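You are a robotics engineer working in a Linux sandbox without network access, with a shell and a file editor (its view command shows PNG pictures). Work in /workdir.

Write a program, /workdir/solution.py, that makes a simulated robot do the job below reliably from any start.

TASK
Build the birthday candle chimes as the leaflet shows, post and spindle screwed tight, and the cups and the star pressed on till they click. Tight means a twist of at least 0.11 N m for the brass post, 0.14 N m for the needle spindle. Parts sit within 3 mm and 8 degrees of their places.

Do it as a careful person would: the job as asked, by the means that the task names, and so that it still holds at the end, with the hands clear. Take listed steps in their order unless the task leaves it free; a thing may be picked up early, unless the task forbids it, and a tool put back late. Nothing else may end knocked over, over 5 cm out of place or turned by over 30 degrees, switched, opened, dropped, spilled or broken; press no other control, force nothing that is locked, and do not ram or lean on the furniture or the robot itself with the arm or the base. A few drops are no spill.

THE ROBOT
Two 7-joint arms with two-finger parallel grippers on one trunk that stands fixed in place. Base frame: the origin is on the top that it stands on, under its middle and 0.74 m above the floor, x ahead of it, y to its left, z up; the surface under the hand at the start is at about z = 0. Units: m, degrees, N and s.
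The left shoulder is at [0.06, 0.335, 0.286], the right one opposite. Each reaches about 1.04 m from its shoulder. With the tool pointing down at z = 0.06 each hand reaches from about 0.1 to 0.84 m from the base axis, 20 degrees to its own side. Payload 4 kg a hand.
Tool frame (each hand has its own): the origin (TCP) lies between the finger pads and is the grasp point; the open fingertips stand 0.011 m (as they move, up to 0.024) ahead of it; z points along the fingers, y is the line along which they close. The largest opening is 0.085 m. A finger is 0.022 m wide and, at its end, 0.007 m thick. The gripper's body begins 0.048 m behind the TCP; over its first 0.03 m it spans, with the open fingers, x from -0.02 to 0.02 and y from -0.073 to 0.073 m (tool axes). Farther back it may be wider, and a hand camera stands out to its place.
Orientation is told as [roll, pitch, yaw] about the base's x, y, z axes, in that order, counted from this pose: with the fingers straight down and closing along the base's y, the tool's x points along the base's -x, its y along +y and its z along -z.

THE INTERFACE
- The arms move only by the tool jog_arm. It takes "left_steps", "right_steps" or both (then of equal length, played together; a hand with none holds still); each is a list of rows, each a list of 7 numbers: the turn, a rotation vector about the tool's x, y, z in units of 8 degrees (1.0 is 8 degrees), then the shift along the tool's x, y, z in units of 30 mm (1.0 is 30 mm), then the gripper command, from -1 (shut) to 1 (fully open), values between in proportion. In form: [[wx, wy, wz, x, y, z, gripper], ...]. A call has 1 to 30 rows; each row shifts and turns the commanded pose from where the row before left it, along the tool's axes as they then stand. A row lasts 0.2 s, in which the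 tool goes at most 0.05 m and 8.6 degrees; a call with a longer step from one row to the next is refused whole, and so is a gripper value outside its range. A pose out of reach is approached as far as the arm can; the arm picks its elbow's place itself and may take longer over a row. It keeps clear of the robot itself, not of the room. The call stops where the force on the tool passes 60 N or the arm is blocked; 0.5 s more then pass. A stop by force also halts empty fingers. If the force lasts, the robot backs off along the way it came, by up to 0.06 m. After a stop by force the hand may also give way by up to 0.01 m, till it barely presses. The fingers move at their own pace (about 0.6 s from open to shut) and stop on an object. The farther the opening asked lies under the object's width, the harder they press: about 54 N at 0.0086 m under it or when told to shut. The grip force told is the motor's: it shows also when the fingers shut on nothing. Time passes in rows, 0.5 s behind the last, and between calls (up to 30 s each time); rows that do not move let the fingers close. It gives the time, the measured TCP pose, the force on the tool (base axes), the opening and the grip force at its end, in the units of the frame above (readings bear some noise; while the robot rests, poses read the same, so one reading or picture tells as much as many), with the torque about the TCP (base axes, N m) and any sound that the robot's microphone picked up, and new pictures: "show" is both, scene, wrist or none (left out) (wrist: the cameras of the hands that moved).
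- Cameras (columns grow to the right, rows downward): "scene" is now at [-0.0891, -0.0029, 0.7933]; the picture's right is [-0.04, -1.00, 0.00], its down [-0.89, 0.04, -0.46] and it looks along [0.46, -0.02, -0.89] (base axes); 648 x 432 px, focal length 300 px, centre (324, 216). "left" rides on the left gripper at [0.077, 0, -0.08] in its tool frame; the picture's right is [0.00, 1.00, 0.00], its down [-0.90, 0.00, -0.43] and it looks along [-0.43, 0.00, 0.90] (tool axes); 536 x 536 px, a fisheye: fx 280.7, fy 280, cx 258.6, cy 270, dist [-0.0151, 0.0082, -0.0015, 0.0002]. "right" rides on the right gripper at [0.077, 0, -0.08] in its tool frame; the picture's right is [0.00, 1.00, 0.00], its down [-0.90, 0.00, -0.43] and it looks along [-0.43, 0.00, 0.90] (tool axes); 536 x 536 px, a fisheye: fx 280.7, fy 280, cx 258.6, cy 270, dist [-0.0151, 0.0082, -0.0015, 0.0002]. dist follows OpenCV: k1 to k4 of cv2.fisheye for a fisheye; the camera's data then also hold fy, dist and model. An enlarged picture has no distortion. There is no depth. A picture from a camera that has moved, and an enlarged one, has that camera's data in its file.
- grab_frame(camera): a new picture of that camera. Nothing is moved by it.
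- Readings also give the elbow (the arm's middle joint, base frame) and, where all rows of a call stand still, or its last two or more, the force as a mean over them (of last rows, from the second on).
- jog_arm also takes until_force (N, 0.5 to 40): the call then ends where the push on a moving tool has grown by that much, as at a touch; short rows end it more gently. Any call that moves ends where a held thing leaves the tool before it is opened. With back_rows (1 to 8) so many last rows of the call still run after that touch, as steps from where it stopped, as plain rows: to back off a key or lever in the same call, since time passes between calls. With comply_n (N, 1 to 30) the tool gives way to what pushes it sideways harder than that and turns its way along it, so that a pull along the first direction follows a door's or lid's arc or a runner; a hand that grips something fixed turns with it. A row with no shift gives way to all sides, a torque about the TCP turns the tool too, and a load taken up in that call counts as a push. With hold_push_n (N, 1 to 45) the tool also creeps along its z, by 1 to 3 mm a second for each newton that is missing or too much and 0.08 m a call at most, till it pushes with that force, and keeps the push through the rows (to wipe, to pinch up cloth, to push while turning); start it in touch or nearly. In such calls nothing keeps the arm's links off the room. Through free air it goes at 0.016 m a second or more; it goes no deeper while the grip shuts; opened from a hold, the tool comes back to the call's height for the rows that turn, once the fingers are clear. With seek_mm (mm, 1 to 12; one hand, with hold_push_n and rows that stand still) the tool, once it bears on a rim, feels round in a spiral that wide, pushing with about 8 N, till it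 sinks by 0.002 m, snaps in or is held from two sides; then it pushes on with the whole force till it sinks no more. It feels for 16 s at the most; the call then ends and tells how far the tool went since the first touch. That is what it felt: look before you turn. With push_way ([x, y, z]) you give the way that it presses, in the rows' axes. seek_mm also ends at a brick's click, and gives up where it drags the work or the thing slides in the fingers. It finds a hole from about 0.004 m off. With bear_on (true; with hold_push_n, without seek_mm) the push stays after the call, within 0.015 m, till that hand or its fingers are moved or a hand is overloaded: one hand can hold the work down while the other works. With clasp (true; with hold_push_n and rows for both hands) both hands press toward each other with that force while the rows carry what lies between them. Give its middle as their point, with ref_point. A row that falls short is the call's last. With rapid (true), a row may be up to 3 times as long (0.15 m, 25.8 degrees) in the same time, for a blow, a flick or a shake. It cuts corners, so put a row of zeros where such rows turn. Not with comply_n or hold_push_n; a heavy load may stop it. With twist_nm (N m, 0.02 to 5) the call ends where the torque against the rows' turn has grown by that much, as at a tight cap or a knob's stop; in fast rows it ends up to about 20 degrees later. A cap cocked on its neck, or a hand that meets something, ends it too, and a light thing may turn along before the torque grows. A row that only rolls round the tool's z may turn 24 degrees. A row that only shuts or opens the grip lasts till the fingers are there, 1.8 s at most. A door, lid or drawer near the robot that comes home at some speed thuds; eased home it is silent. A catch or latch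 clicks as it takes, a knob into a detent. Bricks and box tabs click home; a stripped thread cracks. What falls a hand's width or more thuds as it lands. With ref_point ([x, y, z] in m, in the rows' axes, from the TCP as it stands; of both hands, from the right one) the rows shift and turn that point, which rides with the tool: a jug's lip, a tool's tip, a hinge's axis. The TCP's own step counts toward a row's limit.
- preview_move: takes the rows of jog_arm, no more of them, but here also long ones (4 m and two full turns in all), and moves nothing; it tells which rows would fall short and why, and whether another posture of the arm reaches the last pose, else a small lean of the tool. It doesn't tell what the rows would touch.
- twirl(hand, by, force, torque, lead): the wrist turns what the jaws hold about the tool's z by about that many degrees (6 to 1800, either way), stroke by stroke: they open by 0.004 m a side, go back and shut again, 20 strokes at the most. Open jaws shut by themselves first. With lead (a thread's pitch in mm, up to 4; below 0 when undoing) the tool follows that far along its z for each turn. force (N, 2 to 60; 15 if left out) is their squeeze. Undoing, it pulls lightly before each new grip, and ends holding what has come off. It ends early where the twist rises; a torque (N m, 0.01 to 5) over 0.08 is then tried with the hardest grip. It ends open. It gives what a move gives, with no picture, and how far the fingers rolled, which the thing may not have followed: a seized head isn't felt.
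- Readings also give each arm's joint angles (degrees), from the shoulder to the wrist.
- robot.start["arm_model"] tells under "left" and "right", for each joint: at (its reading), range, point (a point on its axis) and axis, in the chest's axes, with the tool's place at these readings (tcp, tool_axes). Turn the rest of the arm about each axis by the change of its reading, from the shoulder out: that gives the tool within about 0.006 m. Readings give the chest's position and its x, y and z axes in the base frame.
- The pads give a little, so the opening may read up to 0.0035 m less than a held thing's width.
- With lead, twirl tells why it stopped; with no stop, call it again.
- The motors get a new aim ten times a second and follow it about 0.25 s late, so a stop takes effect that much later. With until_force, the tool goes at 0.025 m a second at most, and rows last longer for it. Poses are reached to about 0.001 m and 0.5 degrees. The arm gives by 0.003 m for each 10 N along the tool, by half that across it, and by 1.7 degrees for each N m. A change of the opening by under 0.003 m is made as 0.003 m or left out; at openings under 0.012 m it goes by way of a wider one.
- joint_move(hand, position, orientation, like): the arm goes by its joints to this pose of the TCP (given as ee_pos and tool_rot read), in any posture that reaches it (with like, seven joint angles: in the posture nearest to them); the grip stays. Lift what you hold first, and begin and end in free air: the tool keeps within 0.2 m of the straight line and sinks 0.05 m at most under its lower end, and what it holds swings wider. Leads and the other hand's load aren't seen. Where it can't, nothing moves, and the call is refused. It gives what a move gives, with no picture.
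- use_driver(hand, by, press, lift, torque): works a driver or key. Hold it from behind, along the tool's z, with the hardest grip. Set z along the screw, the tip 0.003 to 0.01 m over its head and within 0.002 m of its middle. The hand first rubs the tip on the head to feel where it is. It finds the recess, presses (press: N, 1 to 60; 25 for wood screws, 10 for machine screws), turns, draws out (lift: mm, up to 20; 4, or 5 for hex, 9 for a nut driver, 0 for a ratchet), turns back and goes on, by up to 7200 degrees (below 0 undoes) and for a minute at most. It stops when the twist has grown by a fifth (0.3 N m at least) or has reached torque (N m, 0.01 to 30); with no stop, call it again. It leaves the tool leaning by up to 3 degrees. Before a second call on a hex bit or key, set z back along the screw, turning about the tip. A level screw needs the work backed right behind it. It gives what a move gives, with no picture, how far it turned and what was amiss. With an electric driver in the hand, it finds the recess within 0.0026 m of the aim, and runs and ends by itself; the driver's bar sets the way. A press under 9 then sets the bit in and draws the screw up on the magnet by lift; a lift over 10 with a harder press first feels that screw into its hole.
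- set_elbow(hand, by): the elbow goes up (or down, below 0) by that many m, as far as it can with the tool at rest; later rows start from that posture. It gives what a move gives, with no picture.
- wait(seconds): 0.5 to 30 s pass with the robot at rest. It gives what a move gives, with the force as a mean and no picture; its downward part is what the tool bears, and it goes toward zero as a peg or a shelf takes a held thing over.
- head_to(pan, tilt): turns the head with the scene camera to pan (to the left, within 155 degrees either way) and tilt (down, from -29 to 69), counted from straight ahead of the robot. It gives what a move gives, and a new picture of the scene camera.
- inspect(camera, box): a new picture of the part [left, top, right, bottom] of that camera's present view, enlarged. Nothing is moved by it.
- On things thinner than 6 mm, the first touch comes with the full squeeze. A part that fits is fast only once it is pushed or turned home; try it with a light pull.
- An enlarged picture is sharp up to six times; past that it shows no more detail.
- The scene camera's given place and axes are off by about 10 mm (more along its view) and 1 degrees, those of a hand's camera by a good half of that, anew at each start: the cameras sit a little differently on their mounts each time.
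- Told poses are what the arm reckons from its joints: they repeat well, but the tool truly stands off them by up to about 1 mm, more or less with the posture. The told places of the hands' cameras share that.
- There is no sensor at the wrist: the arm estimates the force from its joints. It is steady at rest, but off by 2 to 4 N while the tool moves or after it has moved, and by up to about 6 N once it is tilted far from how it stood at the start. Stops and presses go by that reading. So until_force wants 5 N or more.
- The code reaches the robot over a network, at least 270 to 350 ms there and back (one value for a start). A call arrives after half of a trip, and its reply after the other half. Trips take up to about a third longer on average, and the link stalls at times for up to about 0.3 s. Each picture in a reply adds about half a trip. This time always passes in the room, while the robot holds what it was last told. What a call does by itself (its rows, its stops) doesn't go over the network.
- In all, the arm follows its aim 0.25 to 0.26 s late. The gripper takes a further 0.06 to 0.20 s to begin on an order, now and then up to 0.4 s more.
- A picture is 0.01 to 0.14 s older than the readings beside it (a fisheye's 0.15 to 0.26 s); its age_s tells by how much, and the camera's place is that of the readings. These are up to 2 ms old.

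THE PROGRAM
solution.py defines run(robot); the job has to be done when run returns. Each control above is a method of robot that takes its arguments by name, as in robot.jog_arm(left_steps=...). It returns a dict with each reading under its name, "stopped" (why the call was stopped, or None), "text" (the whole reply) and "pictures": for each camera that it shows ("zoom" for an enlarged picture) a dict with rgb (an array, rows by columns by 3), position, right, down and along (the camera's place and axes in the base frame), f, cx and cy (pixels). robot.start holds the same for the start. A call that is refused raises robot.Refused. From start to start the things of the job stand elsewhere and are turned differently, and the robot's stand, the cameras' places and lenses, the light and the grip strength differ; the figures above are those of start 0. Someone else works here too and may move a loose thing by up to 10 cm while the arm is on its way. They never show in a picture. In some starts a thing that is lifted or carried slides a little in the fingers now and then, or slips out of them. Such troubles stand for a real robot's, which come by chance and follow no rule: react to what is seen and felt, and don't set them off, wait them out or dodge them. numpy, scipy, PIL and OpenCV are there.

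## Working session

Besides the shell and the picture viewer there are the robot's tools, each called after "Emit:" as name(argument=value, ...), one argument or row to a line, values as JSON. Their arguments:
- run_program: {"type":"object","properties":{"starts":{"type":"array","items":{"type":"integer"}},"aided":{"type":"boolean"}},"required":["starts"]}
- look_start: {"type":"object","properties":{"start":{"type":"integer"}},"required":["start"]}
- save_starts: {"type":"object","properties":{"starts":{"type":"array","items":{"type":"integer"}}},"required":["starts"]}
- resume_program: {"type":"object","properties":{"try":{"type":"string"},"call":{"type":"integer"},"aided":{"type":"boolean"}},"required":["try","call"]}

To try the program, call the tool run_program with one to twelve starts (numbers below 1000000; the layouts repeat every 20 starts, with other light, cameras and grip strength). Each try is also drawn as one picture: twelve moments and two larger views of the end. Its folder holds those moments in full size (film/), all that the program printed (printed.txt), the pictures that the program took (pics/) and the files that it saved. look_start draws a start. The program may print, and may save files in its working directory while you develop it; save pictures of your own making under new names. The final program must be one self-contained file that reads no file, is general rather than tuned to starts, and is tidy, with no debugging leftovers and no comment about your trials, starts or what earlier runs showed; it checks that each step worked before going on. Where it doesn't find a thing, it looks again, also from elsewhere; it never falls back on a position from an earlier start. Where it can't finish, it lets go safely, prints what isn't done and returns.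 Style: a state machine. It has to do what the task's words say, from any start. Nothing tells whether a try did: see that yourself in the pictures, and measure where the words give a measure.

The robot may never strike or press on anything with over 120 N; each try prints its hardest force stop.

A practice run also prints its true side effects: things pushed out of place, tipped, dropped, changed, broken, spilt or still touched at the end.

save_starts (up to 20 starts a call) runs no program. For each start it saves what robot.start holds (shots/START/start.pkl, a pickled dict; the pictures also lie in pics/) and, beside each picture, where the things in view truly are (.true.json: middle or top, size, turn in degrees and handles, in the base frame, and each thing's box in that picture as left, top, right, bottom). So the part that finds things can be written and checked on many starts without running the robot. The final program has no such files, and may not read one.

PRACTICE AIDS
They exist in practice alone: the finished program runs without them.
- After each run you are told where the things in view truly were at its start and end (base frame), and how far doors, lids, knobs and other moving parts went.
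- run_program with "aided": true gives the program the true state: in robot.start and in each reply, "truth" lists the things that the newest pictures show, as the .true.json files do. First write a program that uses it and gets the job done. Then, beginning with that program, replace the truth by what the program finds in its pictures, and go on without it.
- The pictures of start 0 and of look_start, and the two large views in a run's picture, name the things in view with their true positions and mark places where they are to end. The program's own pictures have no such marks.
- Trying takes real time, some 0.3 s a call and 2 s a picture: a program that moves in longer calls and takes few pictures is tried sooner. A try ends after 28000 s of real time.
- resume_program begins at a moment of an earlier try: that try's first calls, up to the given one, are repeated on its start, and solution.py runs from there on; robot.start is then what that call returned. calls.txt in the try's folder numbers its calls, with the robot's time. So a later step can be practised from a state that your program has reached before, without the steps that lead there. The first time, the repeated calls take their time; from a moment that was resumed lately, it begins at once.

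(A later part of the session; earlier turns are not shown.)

```bash
cd /workdir; ls; wc -l dev/src/*; cat dev/src/a_head.py dev/src/b_shapes.py dev/src/c_parts.py
```

```text
dev
layouts.txt
pics
runs
shots
solution.py
start0
   99 dev/src/a_head.py
  150 dev/src/b_shapes.py
  136 dev/src/c_parts.py
   70 dev/src/d_vision.py
  110 dev/src/e_fit.py
  189 dev/src/f_search.py
  292 dev/src/g_hand.py
  161 dev/src/h_plan.py
  501 dev/src/i_job.py
 1708 total
"""Builds the birthday candle chimes.

The hand cameras find each part by matching its outline. A planner picks a grasp that is clear of
the surroundings both where the part lies and where it goes. A state machine works through the
leaflet's steps and checks each of them before it goes on.

Poses are 4 x 4 matrices in the base frame, in metres. Shapes are written in millimetres, with z
up from the part's foot.
"""
import contextlib
import functools
import itertools
import math
import re
from collections import namedtuple
from dataclasses import dataclass
from enum import Enum

import cv2
import numpy as np
from numpy.linalg import inv, norm
from scipy.optimize import least_squares
from scipy.spatial.transform import Rotation

MM = 0.001
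X, Y, Z = np.eye(3)
HERE = np.eye(4)
DOWN = np.diag([-1.0, 1, -1, 1])


# Poses

def rot(axes, degrees):
    return Rotation.from_euler(axes, degrees, degrees=True).as_matrix()


def frame(place=(0, 0, 0), turn=HERE[:3, :3]):
    pose = np.eye(4)
    pose[:3, :3], pose[:3, 3] = turn, place
    return pose


def turned(axes, degrees):
    return frame(turn=rot(axes, degrees))


def apply(pose, points):
    return np.asarray(points) @ pose[:3, :3].T + pose[:3, 3]


def unit(vectors):
    return vectors / (norm(vectors, axis=-1, keepdims=True) + 1e-12)


def raised(pose, height):
    return frame(height * Z) @ pose


def nudge(pose, twist):
    """The pose shifted and turned about its own origin, along the axes it is given in."""
    return frame(pose[:3, 3] + twist[:3], Rotation.from_rotvec(twist[3:]).as_matrix() @ pose[:3, :3])


def between(a, b):
    """The twist that nudges pose a into pose b."""
    return np.r_[b[:3, 3] - a[:3, 3], Rotation.from_matrix(b[:3, :3] @ a[:3, :3].T).as_rotvec()]


def wrap(degrees, period=360):
    return (degrees + period / 2) % period - period / 2


def heading(vector):
    return np.degrees(np.arctan2(vector[1], vector[0]))


def angle(a, b):
    return np.degrees(np.arctan2(norm(np.cross(a, b), axis=-1), (a * b).sum(-1)))


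def swing(a, b):
    """The least turn, as a rotation vector, that takes direction a to direction b."""
    return unit(np.cross(a, b)) * np.radians(angle(a, b))


def tipped(pose, a, b):
    """The pose with the least turn about its origin that takes direction a to direction b."""
    return nudge(pose, np.r_[0, 0, 0, swing(a, b)])


def apart(a, b):
    """How many mm and degrees two poses differ by."""
    twist = between(a, b)
    return norm(twist[:3]) / MM, np.degrees(norm(twist[3:]))


def ring(radius, degrees):
    turn = np.radians(degrees)
    return np.c_[radius * np.cos(turn), radius * np.sin(turn)]


# Shapes

def along_lines(starts, ends, gap):
    """Points about a gap apart on the lines, and the direction of the line at each."""
    counts = np.ceil(norm(ends - starts, axis=1) / gap).astype(int)
    line = np.repeat(np.arange(len(counts)), counts)
    share = (np.arange(len(line)) - (np.cumsum(counts) - counts)[line] + 0.5) / counts[line]
    spans = (ends - starts)[line]
    return starts[line] + share[:, None] * spans, unit(spans)


def on_circles(radii, heights, gap):
    """Points about a gap apart on circles about z, their outward directions and their circles."""
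    counts = np.where(radii > 0, np.clip(2 * np.pi * radii / gap, 8, 240), 0).astype(int)
    circle = np.repeat(np.arange(len(counts)), counts)
    turn = 2 * np.pi * (np.arange(len(circle)) - (np.cumsum(counts) - counts)[circle]) / counts[circle]
    outward = np.c_[np.cos(turn), np.sin(turn), 0 * turn]
    return outward * radii[circle, None] + heights[circle, None] * Z, outward, circle


def through_box(points, eye, low, high):
    """Where the sight lines from the points to the eye enter and leave a box, and their directions."""
    ways = unit(eye - points) + 1e-12
    a, b = (low - points) / ways, (high - points) / ways
    near = np.maximum(np.minimum(a, b).max(-1), 0.4 * MM)
    far = np.minimum(np.maximum(a, b).min(-1), norm(eye - points, axis=-1))
    return near, far, ways


class Solid:
    """A body made from a flat outline. It lies between the corners low and high of its own frame."""
    CELL = 0.2 * MM

    def __init__(self, outline, pose, low, high):
        self.pose, self.back, self.low, self.high = pose, inv(pose), low, high
        self.corner = outline.min(0) - 4 * self.CELL
        cells = (outline - self.corner) / self.CELL
        mask = np.zeros((cells.max(0)[::-1] + 5).astype(int), np.uint8)
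        cv2.fillPoly(mask, [np.round(cells * 16).astype(np.int32)], 1, shift=4)
        self.mask = cv2.erode(mask, np.ones((3, 3), np.uint8)) > 0

    def in_outline(self, a, b):
        column = np.clip((a - self.corner[0]) / self.CELL + 0.5, 0, self.mask.shape[1] - 1)
        row = np.clip((b - self.corner[1]) / self.CELL + 0.5, 0, self.mask.shape[0] - 1)
        return self.mask[row.astype(int), column.astype(int)]

    def hides(self, points, eye):
        points = apply(self.back, points)
        near, far, ways = through_box(points, apply(self.back, eye), self.low, self.high)
        hit = far > near
        if hit.any():
            near, depth = near[hit, None], (far - near)[hit, None]
            steps = near + depth * np.linspace(0.01, 0.99, int(np.clip(depth.max() / MM, 3, 40)))
            hit[hit] = self.inside(points[hit, None] + steps[..., None] * ways[hit, None]).any(1)
        return hit


class Lathe(Solid):
    """A turned body. Its profile of (radius, height) runs out along the foot, up, and in again."""

    def __init__(self, profile, pose=HERE):
        self.profile = np.array(profile) * MM
        (_, bottom), (radius, top) = self.profile.min(0), self.profile.max(0)
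        outline = np.vstack([self.profile, self.profile[::-1] * [-1, 1]])
        super().__init__(outline, pose, np.array([-radius, -radius, bottom]), np.array([radius, radius, top]))
        self.normals = unit(np.diff(self.profile, axis=0))[:, ::-1] * [1, -1]
        self.sharp = (self.normals[1:] * self.normals[:-1]).sum(1) < np.cos(np.radians(33))

    def inside(self, points):
        return self.in_outline(np.hypot(points[..., 0], points[..., 1]), points[..., 2])

    def edges(self, eye, gap):
        points, outward, circle = on_circles(*self.profile[1:-1].T, gap)
        sight = np.c_[((eye - points) * outward).sum(1), eye[2] - points[:, 2]]
        before, after = ((sight * self.normals[circle + k]).sum(1) > 0 for k in (0, 1))
        shown = np.where(self.sharp[circle], before | after, before != after)
        level = (self.profile[:-1] * self.normals).sum(1) - self.normals[:, 1] * eye[2]
        cosine = level / (self.normals[:, 0] * np.hypot(eye[0], eye[1]) + 1e-12)
        sides = np.tile(np.flatnonzero(np.abs(cosine) < 1), 2)
        turn = heading(eye) + np.degrees(np.arccos(cosine[sides])) * np.repeat([-1, 1], len(sides) // 2)
        ends = (np.c_[ring(self.profile[k, 0], turn), self.profile[k, 1]] for k in (sides, sides + 1))
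        flanks, ways = along_lines(*ends, gap)
        return np.vstack([points[shown], flanks]), np.vstack([np.cross(Z, outward[shown]), ways])

    def surface(self, gap):
        section = np.vstack([self.profile, along_lines(self.profile[:-1], self.profile[1:], gap)[0]])
        return on_circles(*section.T, gap)[0]


class Prism(Solid):
    """A plate with an outline of (x, y) between two heights."""

    def __init__(self, outline, bottom, top, pose=HERE):
        outline = np.array(outline) * MM
        super().__init__(outline, pose, np.r_[outline.min(0), bottom * MM], np.r_[outline.max(0), top * MM])
        lower, upper = (np.c_[outline, np.full(len(outline), z * MM)] for z in (bottom, top))
        lines = [(upper, np.roll(upper, 1, 0))]
        if top - bottom > 1:
            lines += [(lower, np.roll(lower, 1, 0)), (lower, upper)]
        self.starts, self.ends = map(np.vstack, zip(*lines))

    def inside(self, points):
        return self.in_outline(points[..., 0], points[..., 1]) & (
            np.abs(2 * points[..., 2] - self.low[2] - self.high[2]) < self.high[2] - self.low[2] - self.CELL)

    def edges(self, eye, gap):
        return along_lines(self.starts, self.ends, gap)

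    def surface(self, gap):
        x, y = np.mgrid[self.low[0] + gap / 2:self.high[0]:gap, self.low[1] + gap / 2:self.high[1]:gap]
        x, y = x[self.in_outline(x, y)], y[self.in_outline(x, y)]
        faces = [np.c_[x, y, np.full(len(x), z)] for z in (self.low[2], self.high[2])]
        return np.vstack([self.starts, self.edges(None, gap)[0], *faces])


class Shape:
    """Solids that belong together."""

    def __init__(self, *solids):
        self.solids = solids
        self.points = np.vstack([apply(solid.pose, solid.surface(4 * MM)) for solid in solids])
        self.middle = (self.points.min(0) + self.points.max(0)) / 2
        self.radius = norm(self.points - self.middle, axis=1).max()

    def hides(self, points, eye):
        hidden = np.zeros(len(points), bool)
        if (norm(np.cross(unit(points - eye), self.middle - eye), axis=1) < self.radius).any():
            for solid in self.solids:
                hidden[~hidden] = solid.hides(points[~hidden], eye)
        return hidden

    def edges(self, eye, gap):
        """Points on the outlines and creases that the eye sees, and the edge's direction at each."""
        found = []
        for solid in self.solids:
            points, ways = solid.edges(apply(solid.back, eye), gap)
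            found.append((apply(solid.pose, points), ways @ solid.pose[:3, :3].T))
        points, ways = map(np.vstack, zip(*found))
        seen = ~self.hides(points, eye)
        return points[seen], ways[seen]


def oblong(length, width):
    return np.array([(-1, -1), (1, -1), (1, 1), (-1, 1)]) * (length / 2, width / 2)


def at(x, y, z=0):
    return frame(np.array([x, y, z]) * MM)


# The parts

Grip = namedtuple("Grip", "low high width squeeze turns", defaults=[range(0, 360, 15)])
Grip.__doc__ = """The stretch of a part's axis that the pads close on, its width there and how much less to open,
in mm, and the turns about the axis at which the fingers may close."""


@dataclass(eq=False)
class Kind:
    name: str
    shape: Shape
    count: int = 1
    tints: tuple = ()
    usual: tuple = ((0, 0),)  # roll and pitch of the ways it lies in the kit
    rests: tuple = ((0, 0),)  # roll and pitch of the ways it can lie on a flat top
    holder: float = 0  # the height at which it stands in its holder, in mm
    period: float = 0  # the turn about z after which it looks the same; 0 for a turned part
    grip: Grip = None


BRASS, COPPER, RED, WHITE, BLUE = range(5)
HOLES = [at(*place) for place in ring(60, [45, 135, 225, 315])]
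PINS = [at(44, 0), at(-44, 0)]
VANE = [(7, -2.1), (58.3, -17.2), (64.4, 0), (58.3, 17.2), (7, 2.1)]
STRIKER = [(0, 0), (1.3, 0.3), (2.2, 1.3), (2.5, 2.5), (2.2, 3.7), (1.3, 4.7), (0, 5)]

BASE = Kind("base", Shape(
    Lathe([(0, 0), (85, 0), (85, 20.5), (84.6, 21.6), (83.5, 22), (0, 22)]),
    Lathe([(0, 22), (14, 22), (14, 26), (3, 26), (3, 37), (2, 38), (0, 38)]),
    *(Lathe([(0, 21.9), (6, 22), (0, 22.1)], hole) for hole in HOLES)),
    tints=(BLUE,), period=90)
POST = Kind("post", Shape(
    Lathe([(0, 0), (11, 0), (11, 18), (6.5, 18), (6.5, 67), (11, 67), (11, 80), (3, 80), (3, 96), (2, 97), (0, 97)])),
    tints=(BRASS,), rests=((0, 0), (0, 90)), holder=12, grip=Grip(67, 80, 22, 6))
CUP = Kind("cup", Shape(
    Lathe([(0, 0), (3.7, 0), (5, 1.3), (5, 12), (18, 12), (18, 13.5), (10, 13.5), (10, 33), (8.3, 33), (7, 31.7),
           (7, 14), (0, 14)])),
    count=4, tints=(BRASS,), usual=((0, 0), (0, 41)), rests=((0, 0), (0, 41), (0, 112), (0, 180)),
    grip=Grip(14, 33, 20, 6))
CANDLE = Kind("candle", Shape(
    Lathe([(0, 0), (6.5, 0), (6.5, 74), (1.2, 82.7), (0, 83)])),
    count=4, tints=(RED,), rests=((0, 0), (0, 90)), holder=6, grip=Grip(48, 74, 13, 3))
BRACKET = Kind("bracket", Shape(
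    Prism(oblong(103.5, 13.5), 0.5, 4.5),
    Lathe([(0, 1), (4.1, 1), (4.1, 0), (11, 0), (11, 8), (4.1, 8), (4.1, 1.1), (0, 1.1)]),
    *(Lathe([(0, 4.5), (6, 4.5), (6, 8), (2, 8), (2, 33.5), (0, 33.5)], pin) for pin in PINS)),
    tints=(WHITE,), rests=((0, 0), (110, 0)), holder=22, period=180, grip=Grip(0, 8, 22, 6, (0, 180)))
SPINDLE = Kind("spindle", Shape(
    Lathe([(0, 0), (11.2, 0), (11.2, 19.5), (2.5, 19.5), (2.5, 84), (0.5, 88), (0, 88)])),
    tints=(BRASS, WHITE), usual=((0, 97),), rests=((0, 0), (0, 97)), grip=Grip(0, 19.5, 22.4, 7))
BELL = Kind("bell", Shape(
    Lathe([(0, 0), (18, 0), (18, 8), (16.6, 12.6), (12, 17), (3, 19.5), (2.7, 18.3), (2.7, 5), (0, 5)])),
    count=2, tints=(COPPER,), usual=((0, 0), (0, 24)), rests=((0, 0), (0, 165)), grip=Grip(0, 8, 36, 3.5))
WHEEL = Kind("wheel", Shape(
    Lathe([(0, 52), (8, 52), (8, 86.5), (2.5, 86.5), (2.5, 94), (0, 94)]),
    *(Prism(VANE, -0.3, 0.3, at(0, 0, 61.5) @ turned("xz", [25, turn])) for turn in range(0, 360, 45)),
    *(Lathe(STRIKER, at(*place)) for place in ring(63, [45, 135, 225, 315]))),
    tints=(BRASS,), rests=((0, 0), (0, 155)), holder=18, period=90, grip=Grip(70, 86, 16, 6))
STAR = Kind("star", Shape(
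    Prism(ring(np.tile([20, 9], 5), range(90, 450, 36)) + (0, 27.8), -2.8, 2.8, turned("x", 90)),
    Lathe([(0, 9), (2.6, 9), (2.6, 0), (7, 0), (7, 14), (4, 20), (0, 20)])),
    tints=(BRASS,), usual=((97, 0), (97, 25), (97, -25)), rests=((0, 0), (97, 0)), period=180,
    grip=Grip(10.5, 12.7, 23.6, 4.6, (90, 270)))

# The board's origin is under the bracket, the rack's in the middle of the row of candles.
BOARD = Kind("board", Shape(
    Prism(oblong(270, 225), 0, 12, at(65, 77.5)),
    *(Prism(oblong(8, 40), 12, 22, at(x, 0)) for x in (-37, 37)),
    *(Lathe([(0, 12), (2.5, 12), (2.5, top), (0, top)], at(x, y))
      for x, y, top in [(-45, 155, 22), (20, 75, 20), (100, 0, 26), (165, 0, 26), (120, 115, 92)])),
    period=360)
RACK = Kind("rack", Shape(
    Prism(oblong(240, 150), 0, 22, at(0, -40)),
    *(Lathe([(0, 21.9), (5.7, 22), (0, 22.1)], at(x, -80)) for x in (-90, -30, 30, 90))),
    period=360)
SLABS = BASE, BOARD, RACK


@dataclass(eq=False)
class Step:
    """A step of the leaflet. Heights are in mm above the part's final place."""
    kind: Kind
    carrier: Kind
    places: list
    entry: float  # where the part first meets its carrier
    loose: float = 0  # where it sits till it is pressed or screwed home
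    hold: Grip = None  # how it is held from above for that
    twist: float = 0  # the least twist of a tight thread, in N m


STEPS = [
    Step(POST, BASE, [at(0, 0, 26)], 12, 3, Grip(67, 80, 22, 3), 0.11),
    Step(CUP, BASE, [hole @ at(0, 0, 13) for hole in HOLES], 9, 1, Grip(14.5, 33, 20, 10)),
    Step(CANDLE, CUP, [at(0, 0, 14)], 19),
    Step(BRACKET, POST, [at(0, 0, 80)], 17),
    Step(SPINDLE, POST, [at(0, 0, 88)], 9, 6, Grip(36, 70, 5, 5), 0.14),
    Step(BELL, BRACKET, [pin @ at(0, 0, 8) for pin in PINS], 26),
    Step(WHEEL, SPINDLE, [at(0, 0, 14)], 22),
    Step(STAR, WHEEL, [at(0, 0, 86)], 8, 1, Grip(21.5, 45, 5.6, 5.6, (0, 180))),
]


class Seat(namedtuple("Seat", "step carrier number")):
    @property
    def pose(self):
        return self.carrier.pose @ self.step.places[self.number]


@dataclass(eq=False)
class Thing:
    kind: Kind
    pose: np.ndarray
    seat: Seat = None
    fast: bool = False
    setbacks: int = 0

    @property
    def middle(self):
        return apply(self.pose, self.kind.shape.middle)

    @property
    def points(self):
        return apply(self.pose, self.kind.shape.points)


def ground(things, points):
    """The height of the table, or of the slab that lies on it, under each point."""
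    heights = np.zeros(points.shape[:-1])
    for thing in things:
        if thing.kind in SLABS:
            slab = thing.kind.shape.solids[0]
            local = apply(inv(thing.pose @ slab.pose), points) * [1.03, 1.03, 0] + slab.high[2] / 2 * Z
            heights = np.maximum(heights, slab.inside(local) * slab.high[2])
    return heights
```

```bash
cd /workdir; cat dev/src/d_vision.py dev/src/e_fit.py
```

```text
# Seeing

def hidden(points, eye, bodies):
    """Which of the points the bodies, each a shape and its pose, hide from the eye."""
    behind = np.zeros(len(points), bool)
    for shape, pose in bodies:
        back = inv(pose)
        behind[~behind] = shape.hides(apply(back, points[~behind]), apply(back, eye))
    return behind


class View:
    """A pinhole picture and the pose of its camera: x right, y down, z along the view."""

    def __init__(self, rgb, pose, focal, centre, hiders=()):
        self.rgb, self.focal, self.centre, self.hiders = rgb, focal, np.array(centre), hiders
        self.pose, self.back, self.eye = pose, inv(pose), pose[:3, 3]
        self.size = np.array(rgb.shape[1::-1])
        self.gradients = {}

    def project(self, points):
        local = apply(self.back, points)
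        return local[..., :2] / np.maximum(local[..., 2:], MM) * self.focal + self.centre

    def on_level(self, pixels, height):
        """The points at that height which the pixels show."""
        rays = np.c_[(pixels - self.centre) / self.focal, np.ones(len(pixels))] @ self.pose[:3, :3].T
        return self.eye + rays * (height - self.eye[2]) / rays[:, 2:]

    def frames(self, points):
        pixels = self.project(points)
        return ((pixels > 3) & (pixels < self.size - 4)).all(-1)

    def sees(self, points, things):
        seen = self.frames(points)
        seen[seen] = ~hidden(points[seen], self.eye, [*self.hiders, *((thing.kind.shape, thing.pose) for thing in things)])
        return seen

    def gradient(self, blur):
        if blur not in self.gradients:
            lab = cv2.GaussianBlur(cv2.cvtColor(self.rgb.astype(np.float32) / 255, cv2.COLOR_RGB2Lab), (0, 0), blur)
            across, down = (cv2.Scharr(lab, -1, k, 1 - k, scale=blur / 32) for k in (1, 0))
            pairs = (across, across), (across, down), (down, down)
            self.gradients[blur] = np.dstack([np.einsum("ijk,ijk->ij", a, b) for a, b in pairs])
        return self.gradients[blur]


def edge_strength(tensor, nx, ny):
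    """How much more the colour changes along the normal than across it."""
    xx, xy, yy = tensor[..., 0], tensor[..., 1], tensor[..., 2]
    along = np.maximum(xx * (nx * nx) + xy * (2 * nx * ny) + yy * (ny * ny), 0)
    return np.maximum(np.sqrt(along) - np.sqrt(np.maximum(xx + yy - along, 0)), 0)


def from_above(views, low, high, pixel):
    """Pictures from one eye, joined into the straight-down view of the table between two corners."""
    eye = views[0].eye
    size = np.ceil((np.array(high) - low)[::-1] / pixel).astype(int)
    pose = frame(eye, np.c_[-Y, -X, -Z])
    joined = View(np.zeros((*size[::-1], 3), np.uint8), pose, eye[2] / pixel, (high - eye[:2])[::-1] / pixel)
    corners = np.array([(0, 0), (1, 0), (1, 1), (0, 1)], np.float32) * size.astype(np.float32)
    for view in sorted(views, key=lambda v: v.focal):
        warp = cv2.getPerspectiveTransform(view.project(joined.on_level(corners, 0)).astype(np.float32), corners)
        shrink = view.focal / joined.focal
        source = cv2.GaussianBlur(view.rgb, (0, 0), 0.35 * shrink) if shrink > 1.3 else view.rgb
        covered = cv2.warpPerspective(np.full(view.size[::-1], 255, np.uint8), warp, size) == 255
        joined.rgb[covered] = cv2.warpPerspective(source, warp, size)[covered]
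    return joined


Fit = namedtuple("Fit", "pose information score")
FINE = 0.8 * MM


def known_to(shift, turn, axes=HERE, lever=(0, 0, 0)):
    """The information matrix of a pose known to so many mm and degrees, at a lever from its origin."""
    change = np.eye(6)
    change[:3, 3:] = np.cross(np.eye(3), lever).T
    change = np.kron(np.eye(2), axes[:3, :3].T) @ change
    return change.T / np.r_[np.ones(3) * shift * MM, np.ones(3) * np.radians(turn)] ** 2 @ change


def loosened(information, shift, turn):
    return inv(inv(information) + inv(known_to(shift, turn)))


def find_edges(shape, pose, view, others, reach):
    """Looks for the picture's edges across those of the shape.

    Gives the edge points, how each moves in the picture, how far off the clearest edges lie there
    and how clear they are. Lengths in the picture are counted in units of the reach.
    """
    pixel = norm(apply(pose, shape.middle) - view.eye) / view.focal
    reach = max(reach / pixel, 3)
    points, ways = shape.edges(apply(inv(pose), view.eye), max(shape.radius / 20, 3 * pixel))
    points, ways = apply(pose, points), ways @ pose[:3, :3].T
    seen = view.sees(points, others) & (norm(np.cross(ways, unit(points - view.eye)), axis=1) > 0.25)
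    points, ways = points[seen], ways[seen]
    if not len(points):
        return points, ways, np.zeros((0, 4)), np.zeros((0, 4))
    pixels, local = view.project(points), apply(view.back, points)
    normals = unit(view.project(points + 0.1 * MM * ways) - pixels)[:, ::-1] * [1, -1]
    steps = np.linspace(-1, 1, int(np.clip(3 * reach, 13, 61)))
    probes = (pixels[:, None] + reach * steps[:, None] * normals[:, None]).astype(np.float32)
    tensor = cv2.remap(view.gradient(1.2 if reach < 25 else 2.4), probes, None, cv2.INTER_LINEAR)
    strength = edge_strength(tensor, normals[:, :1], normals[:, 1:])
    left, middle, right = strength[:, :-2], strength[:, 1:-1], strength[:, 2:]
    crests = middle * ((middle >= left) & (middle > right))
    best = np.arange(len(points))[:, None], np.argsort(-crests)[:, :4]
    share = (left - right)[best] / np.minimum((left - 2 * middle + right)[best], -1e-6) / 2
    offsets = steps[1 + best[1]] + np.clip(share, -0.5, 0.5) * (steps[1] - steps[0])
    slopes = np.c_[normals, -(normals * local[:, :2]).sum(1) / local[:, 2]] * view.focal / local[:, 2:] / reach
    return points, slopes @ view.pose[:3, :3].T, offsets, crests[best] ** 2 / (crests[best] ** 2 + 0.5)


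def fit(shape, expected, prior, views, others=(), reach=4 * MM):
    """The pose near the expected one at which the shape's edges lie on those of the pictures.

    Each round follows many starts at once, since like edges lie side by side. The shape's size is
    free by a little, so that it is not trusted too far as a sign of distance. The score is the
    share of the edges that were found.
    """
    pose, chance, votes = expected, np.random.default_rng(0), 60
    weights = np.diag([0] * 6 + [0.005 ** -2])
    weights[:6, :6] = prior
    for width in [reach, *np.geomspace(reach, FINE, 1 + math.ceil(math.log2(reach / FINE)))]:
        edges = [find_edges(shape, pose, view, others, width) for view in views]
        points, slopes, offsets, clear = map(np.concatenate, zip(*edges))
        if len(points) < 12:
            return Fit(expected, prior, 0)
        growth = (slopes * (points - apply(pose, shape.middle))).sum(1)
        jacobian = np.c_[slopes, np.cross(points - pose[:3, 3], slopes), growth]
        drift = np.r_[between(expected, pose), 0]
        scatter = np.linalg.cholesky(inv(weights + 25 * jacobian.T @ jacobian / len(points)))
        steps = chance.normal(size=(40, 7)) @ scatter.T * np.linspace(0, 1.5, 40)[:, None]
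        for tolerance in np.geomspace(0.35, max(0.08, 0.3 * FINE / width), 7):
            misfit = offsets - (steps @ jacobian.T)[..., None]
            match = clear * np.exp(-0.5 * (misfit / tolerance) ** 2)
            weighted = jacobian.T * match.max(2)[:, None] * votes / len(points) / tolerance ** 2
            normal = weighted @ jacobian + weights
            targets = offsets[np.arange(len(points)), match.argmax(2)]
            steps = np.linalg.solve(normal, weighted @ targets[..., None] - (weights @ drift)[:, None])[..., 0]
        scores = match.max(2).mean(1)
        best = np.argmax(votes * scores - ((steps + drift) @ weights * (steps + drift)).sum(1) / 2)
        pose = nudge(pose, steps[best, :6])
    return Fit(pose, inv(inv(normal[best])[:6, :6]), scores[best])


def camera_error(views, fits):
    """How a hand camera sits off its told pose, and the pose of the flat-lying thing it saw."""
    scales = [np.linalg.cholesky(loosened(found.information, 0.4, 0.06)).T for found in fits]

    def poses(guess):
        return nudge(HERE, guess[:6]), frame([*guess[6:8], 0], rot("z", guess[8]))

    def misfit(guess):
        error, pose = poses(guess)
        seen = [view.pose @ inv(error) @ view.back @ pose for view in views]
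        return np.r_[guess[:3] / 0.01, guess[3:6] / 0.02,
                     np.ravel([scale @ between(f.pose, s) for scale, f, s in zip(scales, fits, seen)])]

    first = fits[0].pose
    guess = np.r_[np.zeros(6), first[:2, 3], heading(first[:, 0])]
    return poses(least_squares(misfit, guess, x_scale=[MM] * 8 + [0.1], loss="soft_l1").x)


def calibration(views, base):
    """A camera's error and the base's pose from views of the base, and how well each view then shows it there."""
    error = HERE

    def fits(prior, reach):
        return [fit(BASE.shape, base, prior, [view], reach=reach * MM) for view in views]

    for prior, reach in (known_to(10, 1), 16), (known_to(5, 1), 3):
        more, base = camera_error(views, fits(prior, reach))
        views = [View(view.rgb, view.pose @ more, view.focal, view.centre, view.hiders) for view in views]
        error = error @ more
    return error, base, [found.score for found in fits(known_to(0.3, 0.2), 1)]
```

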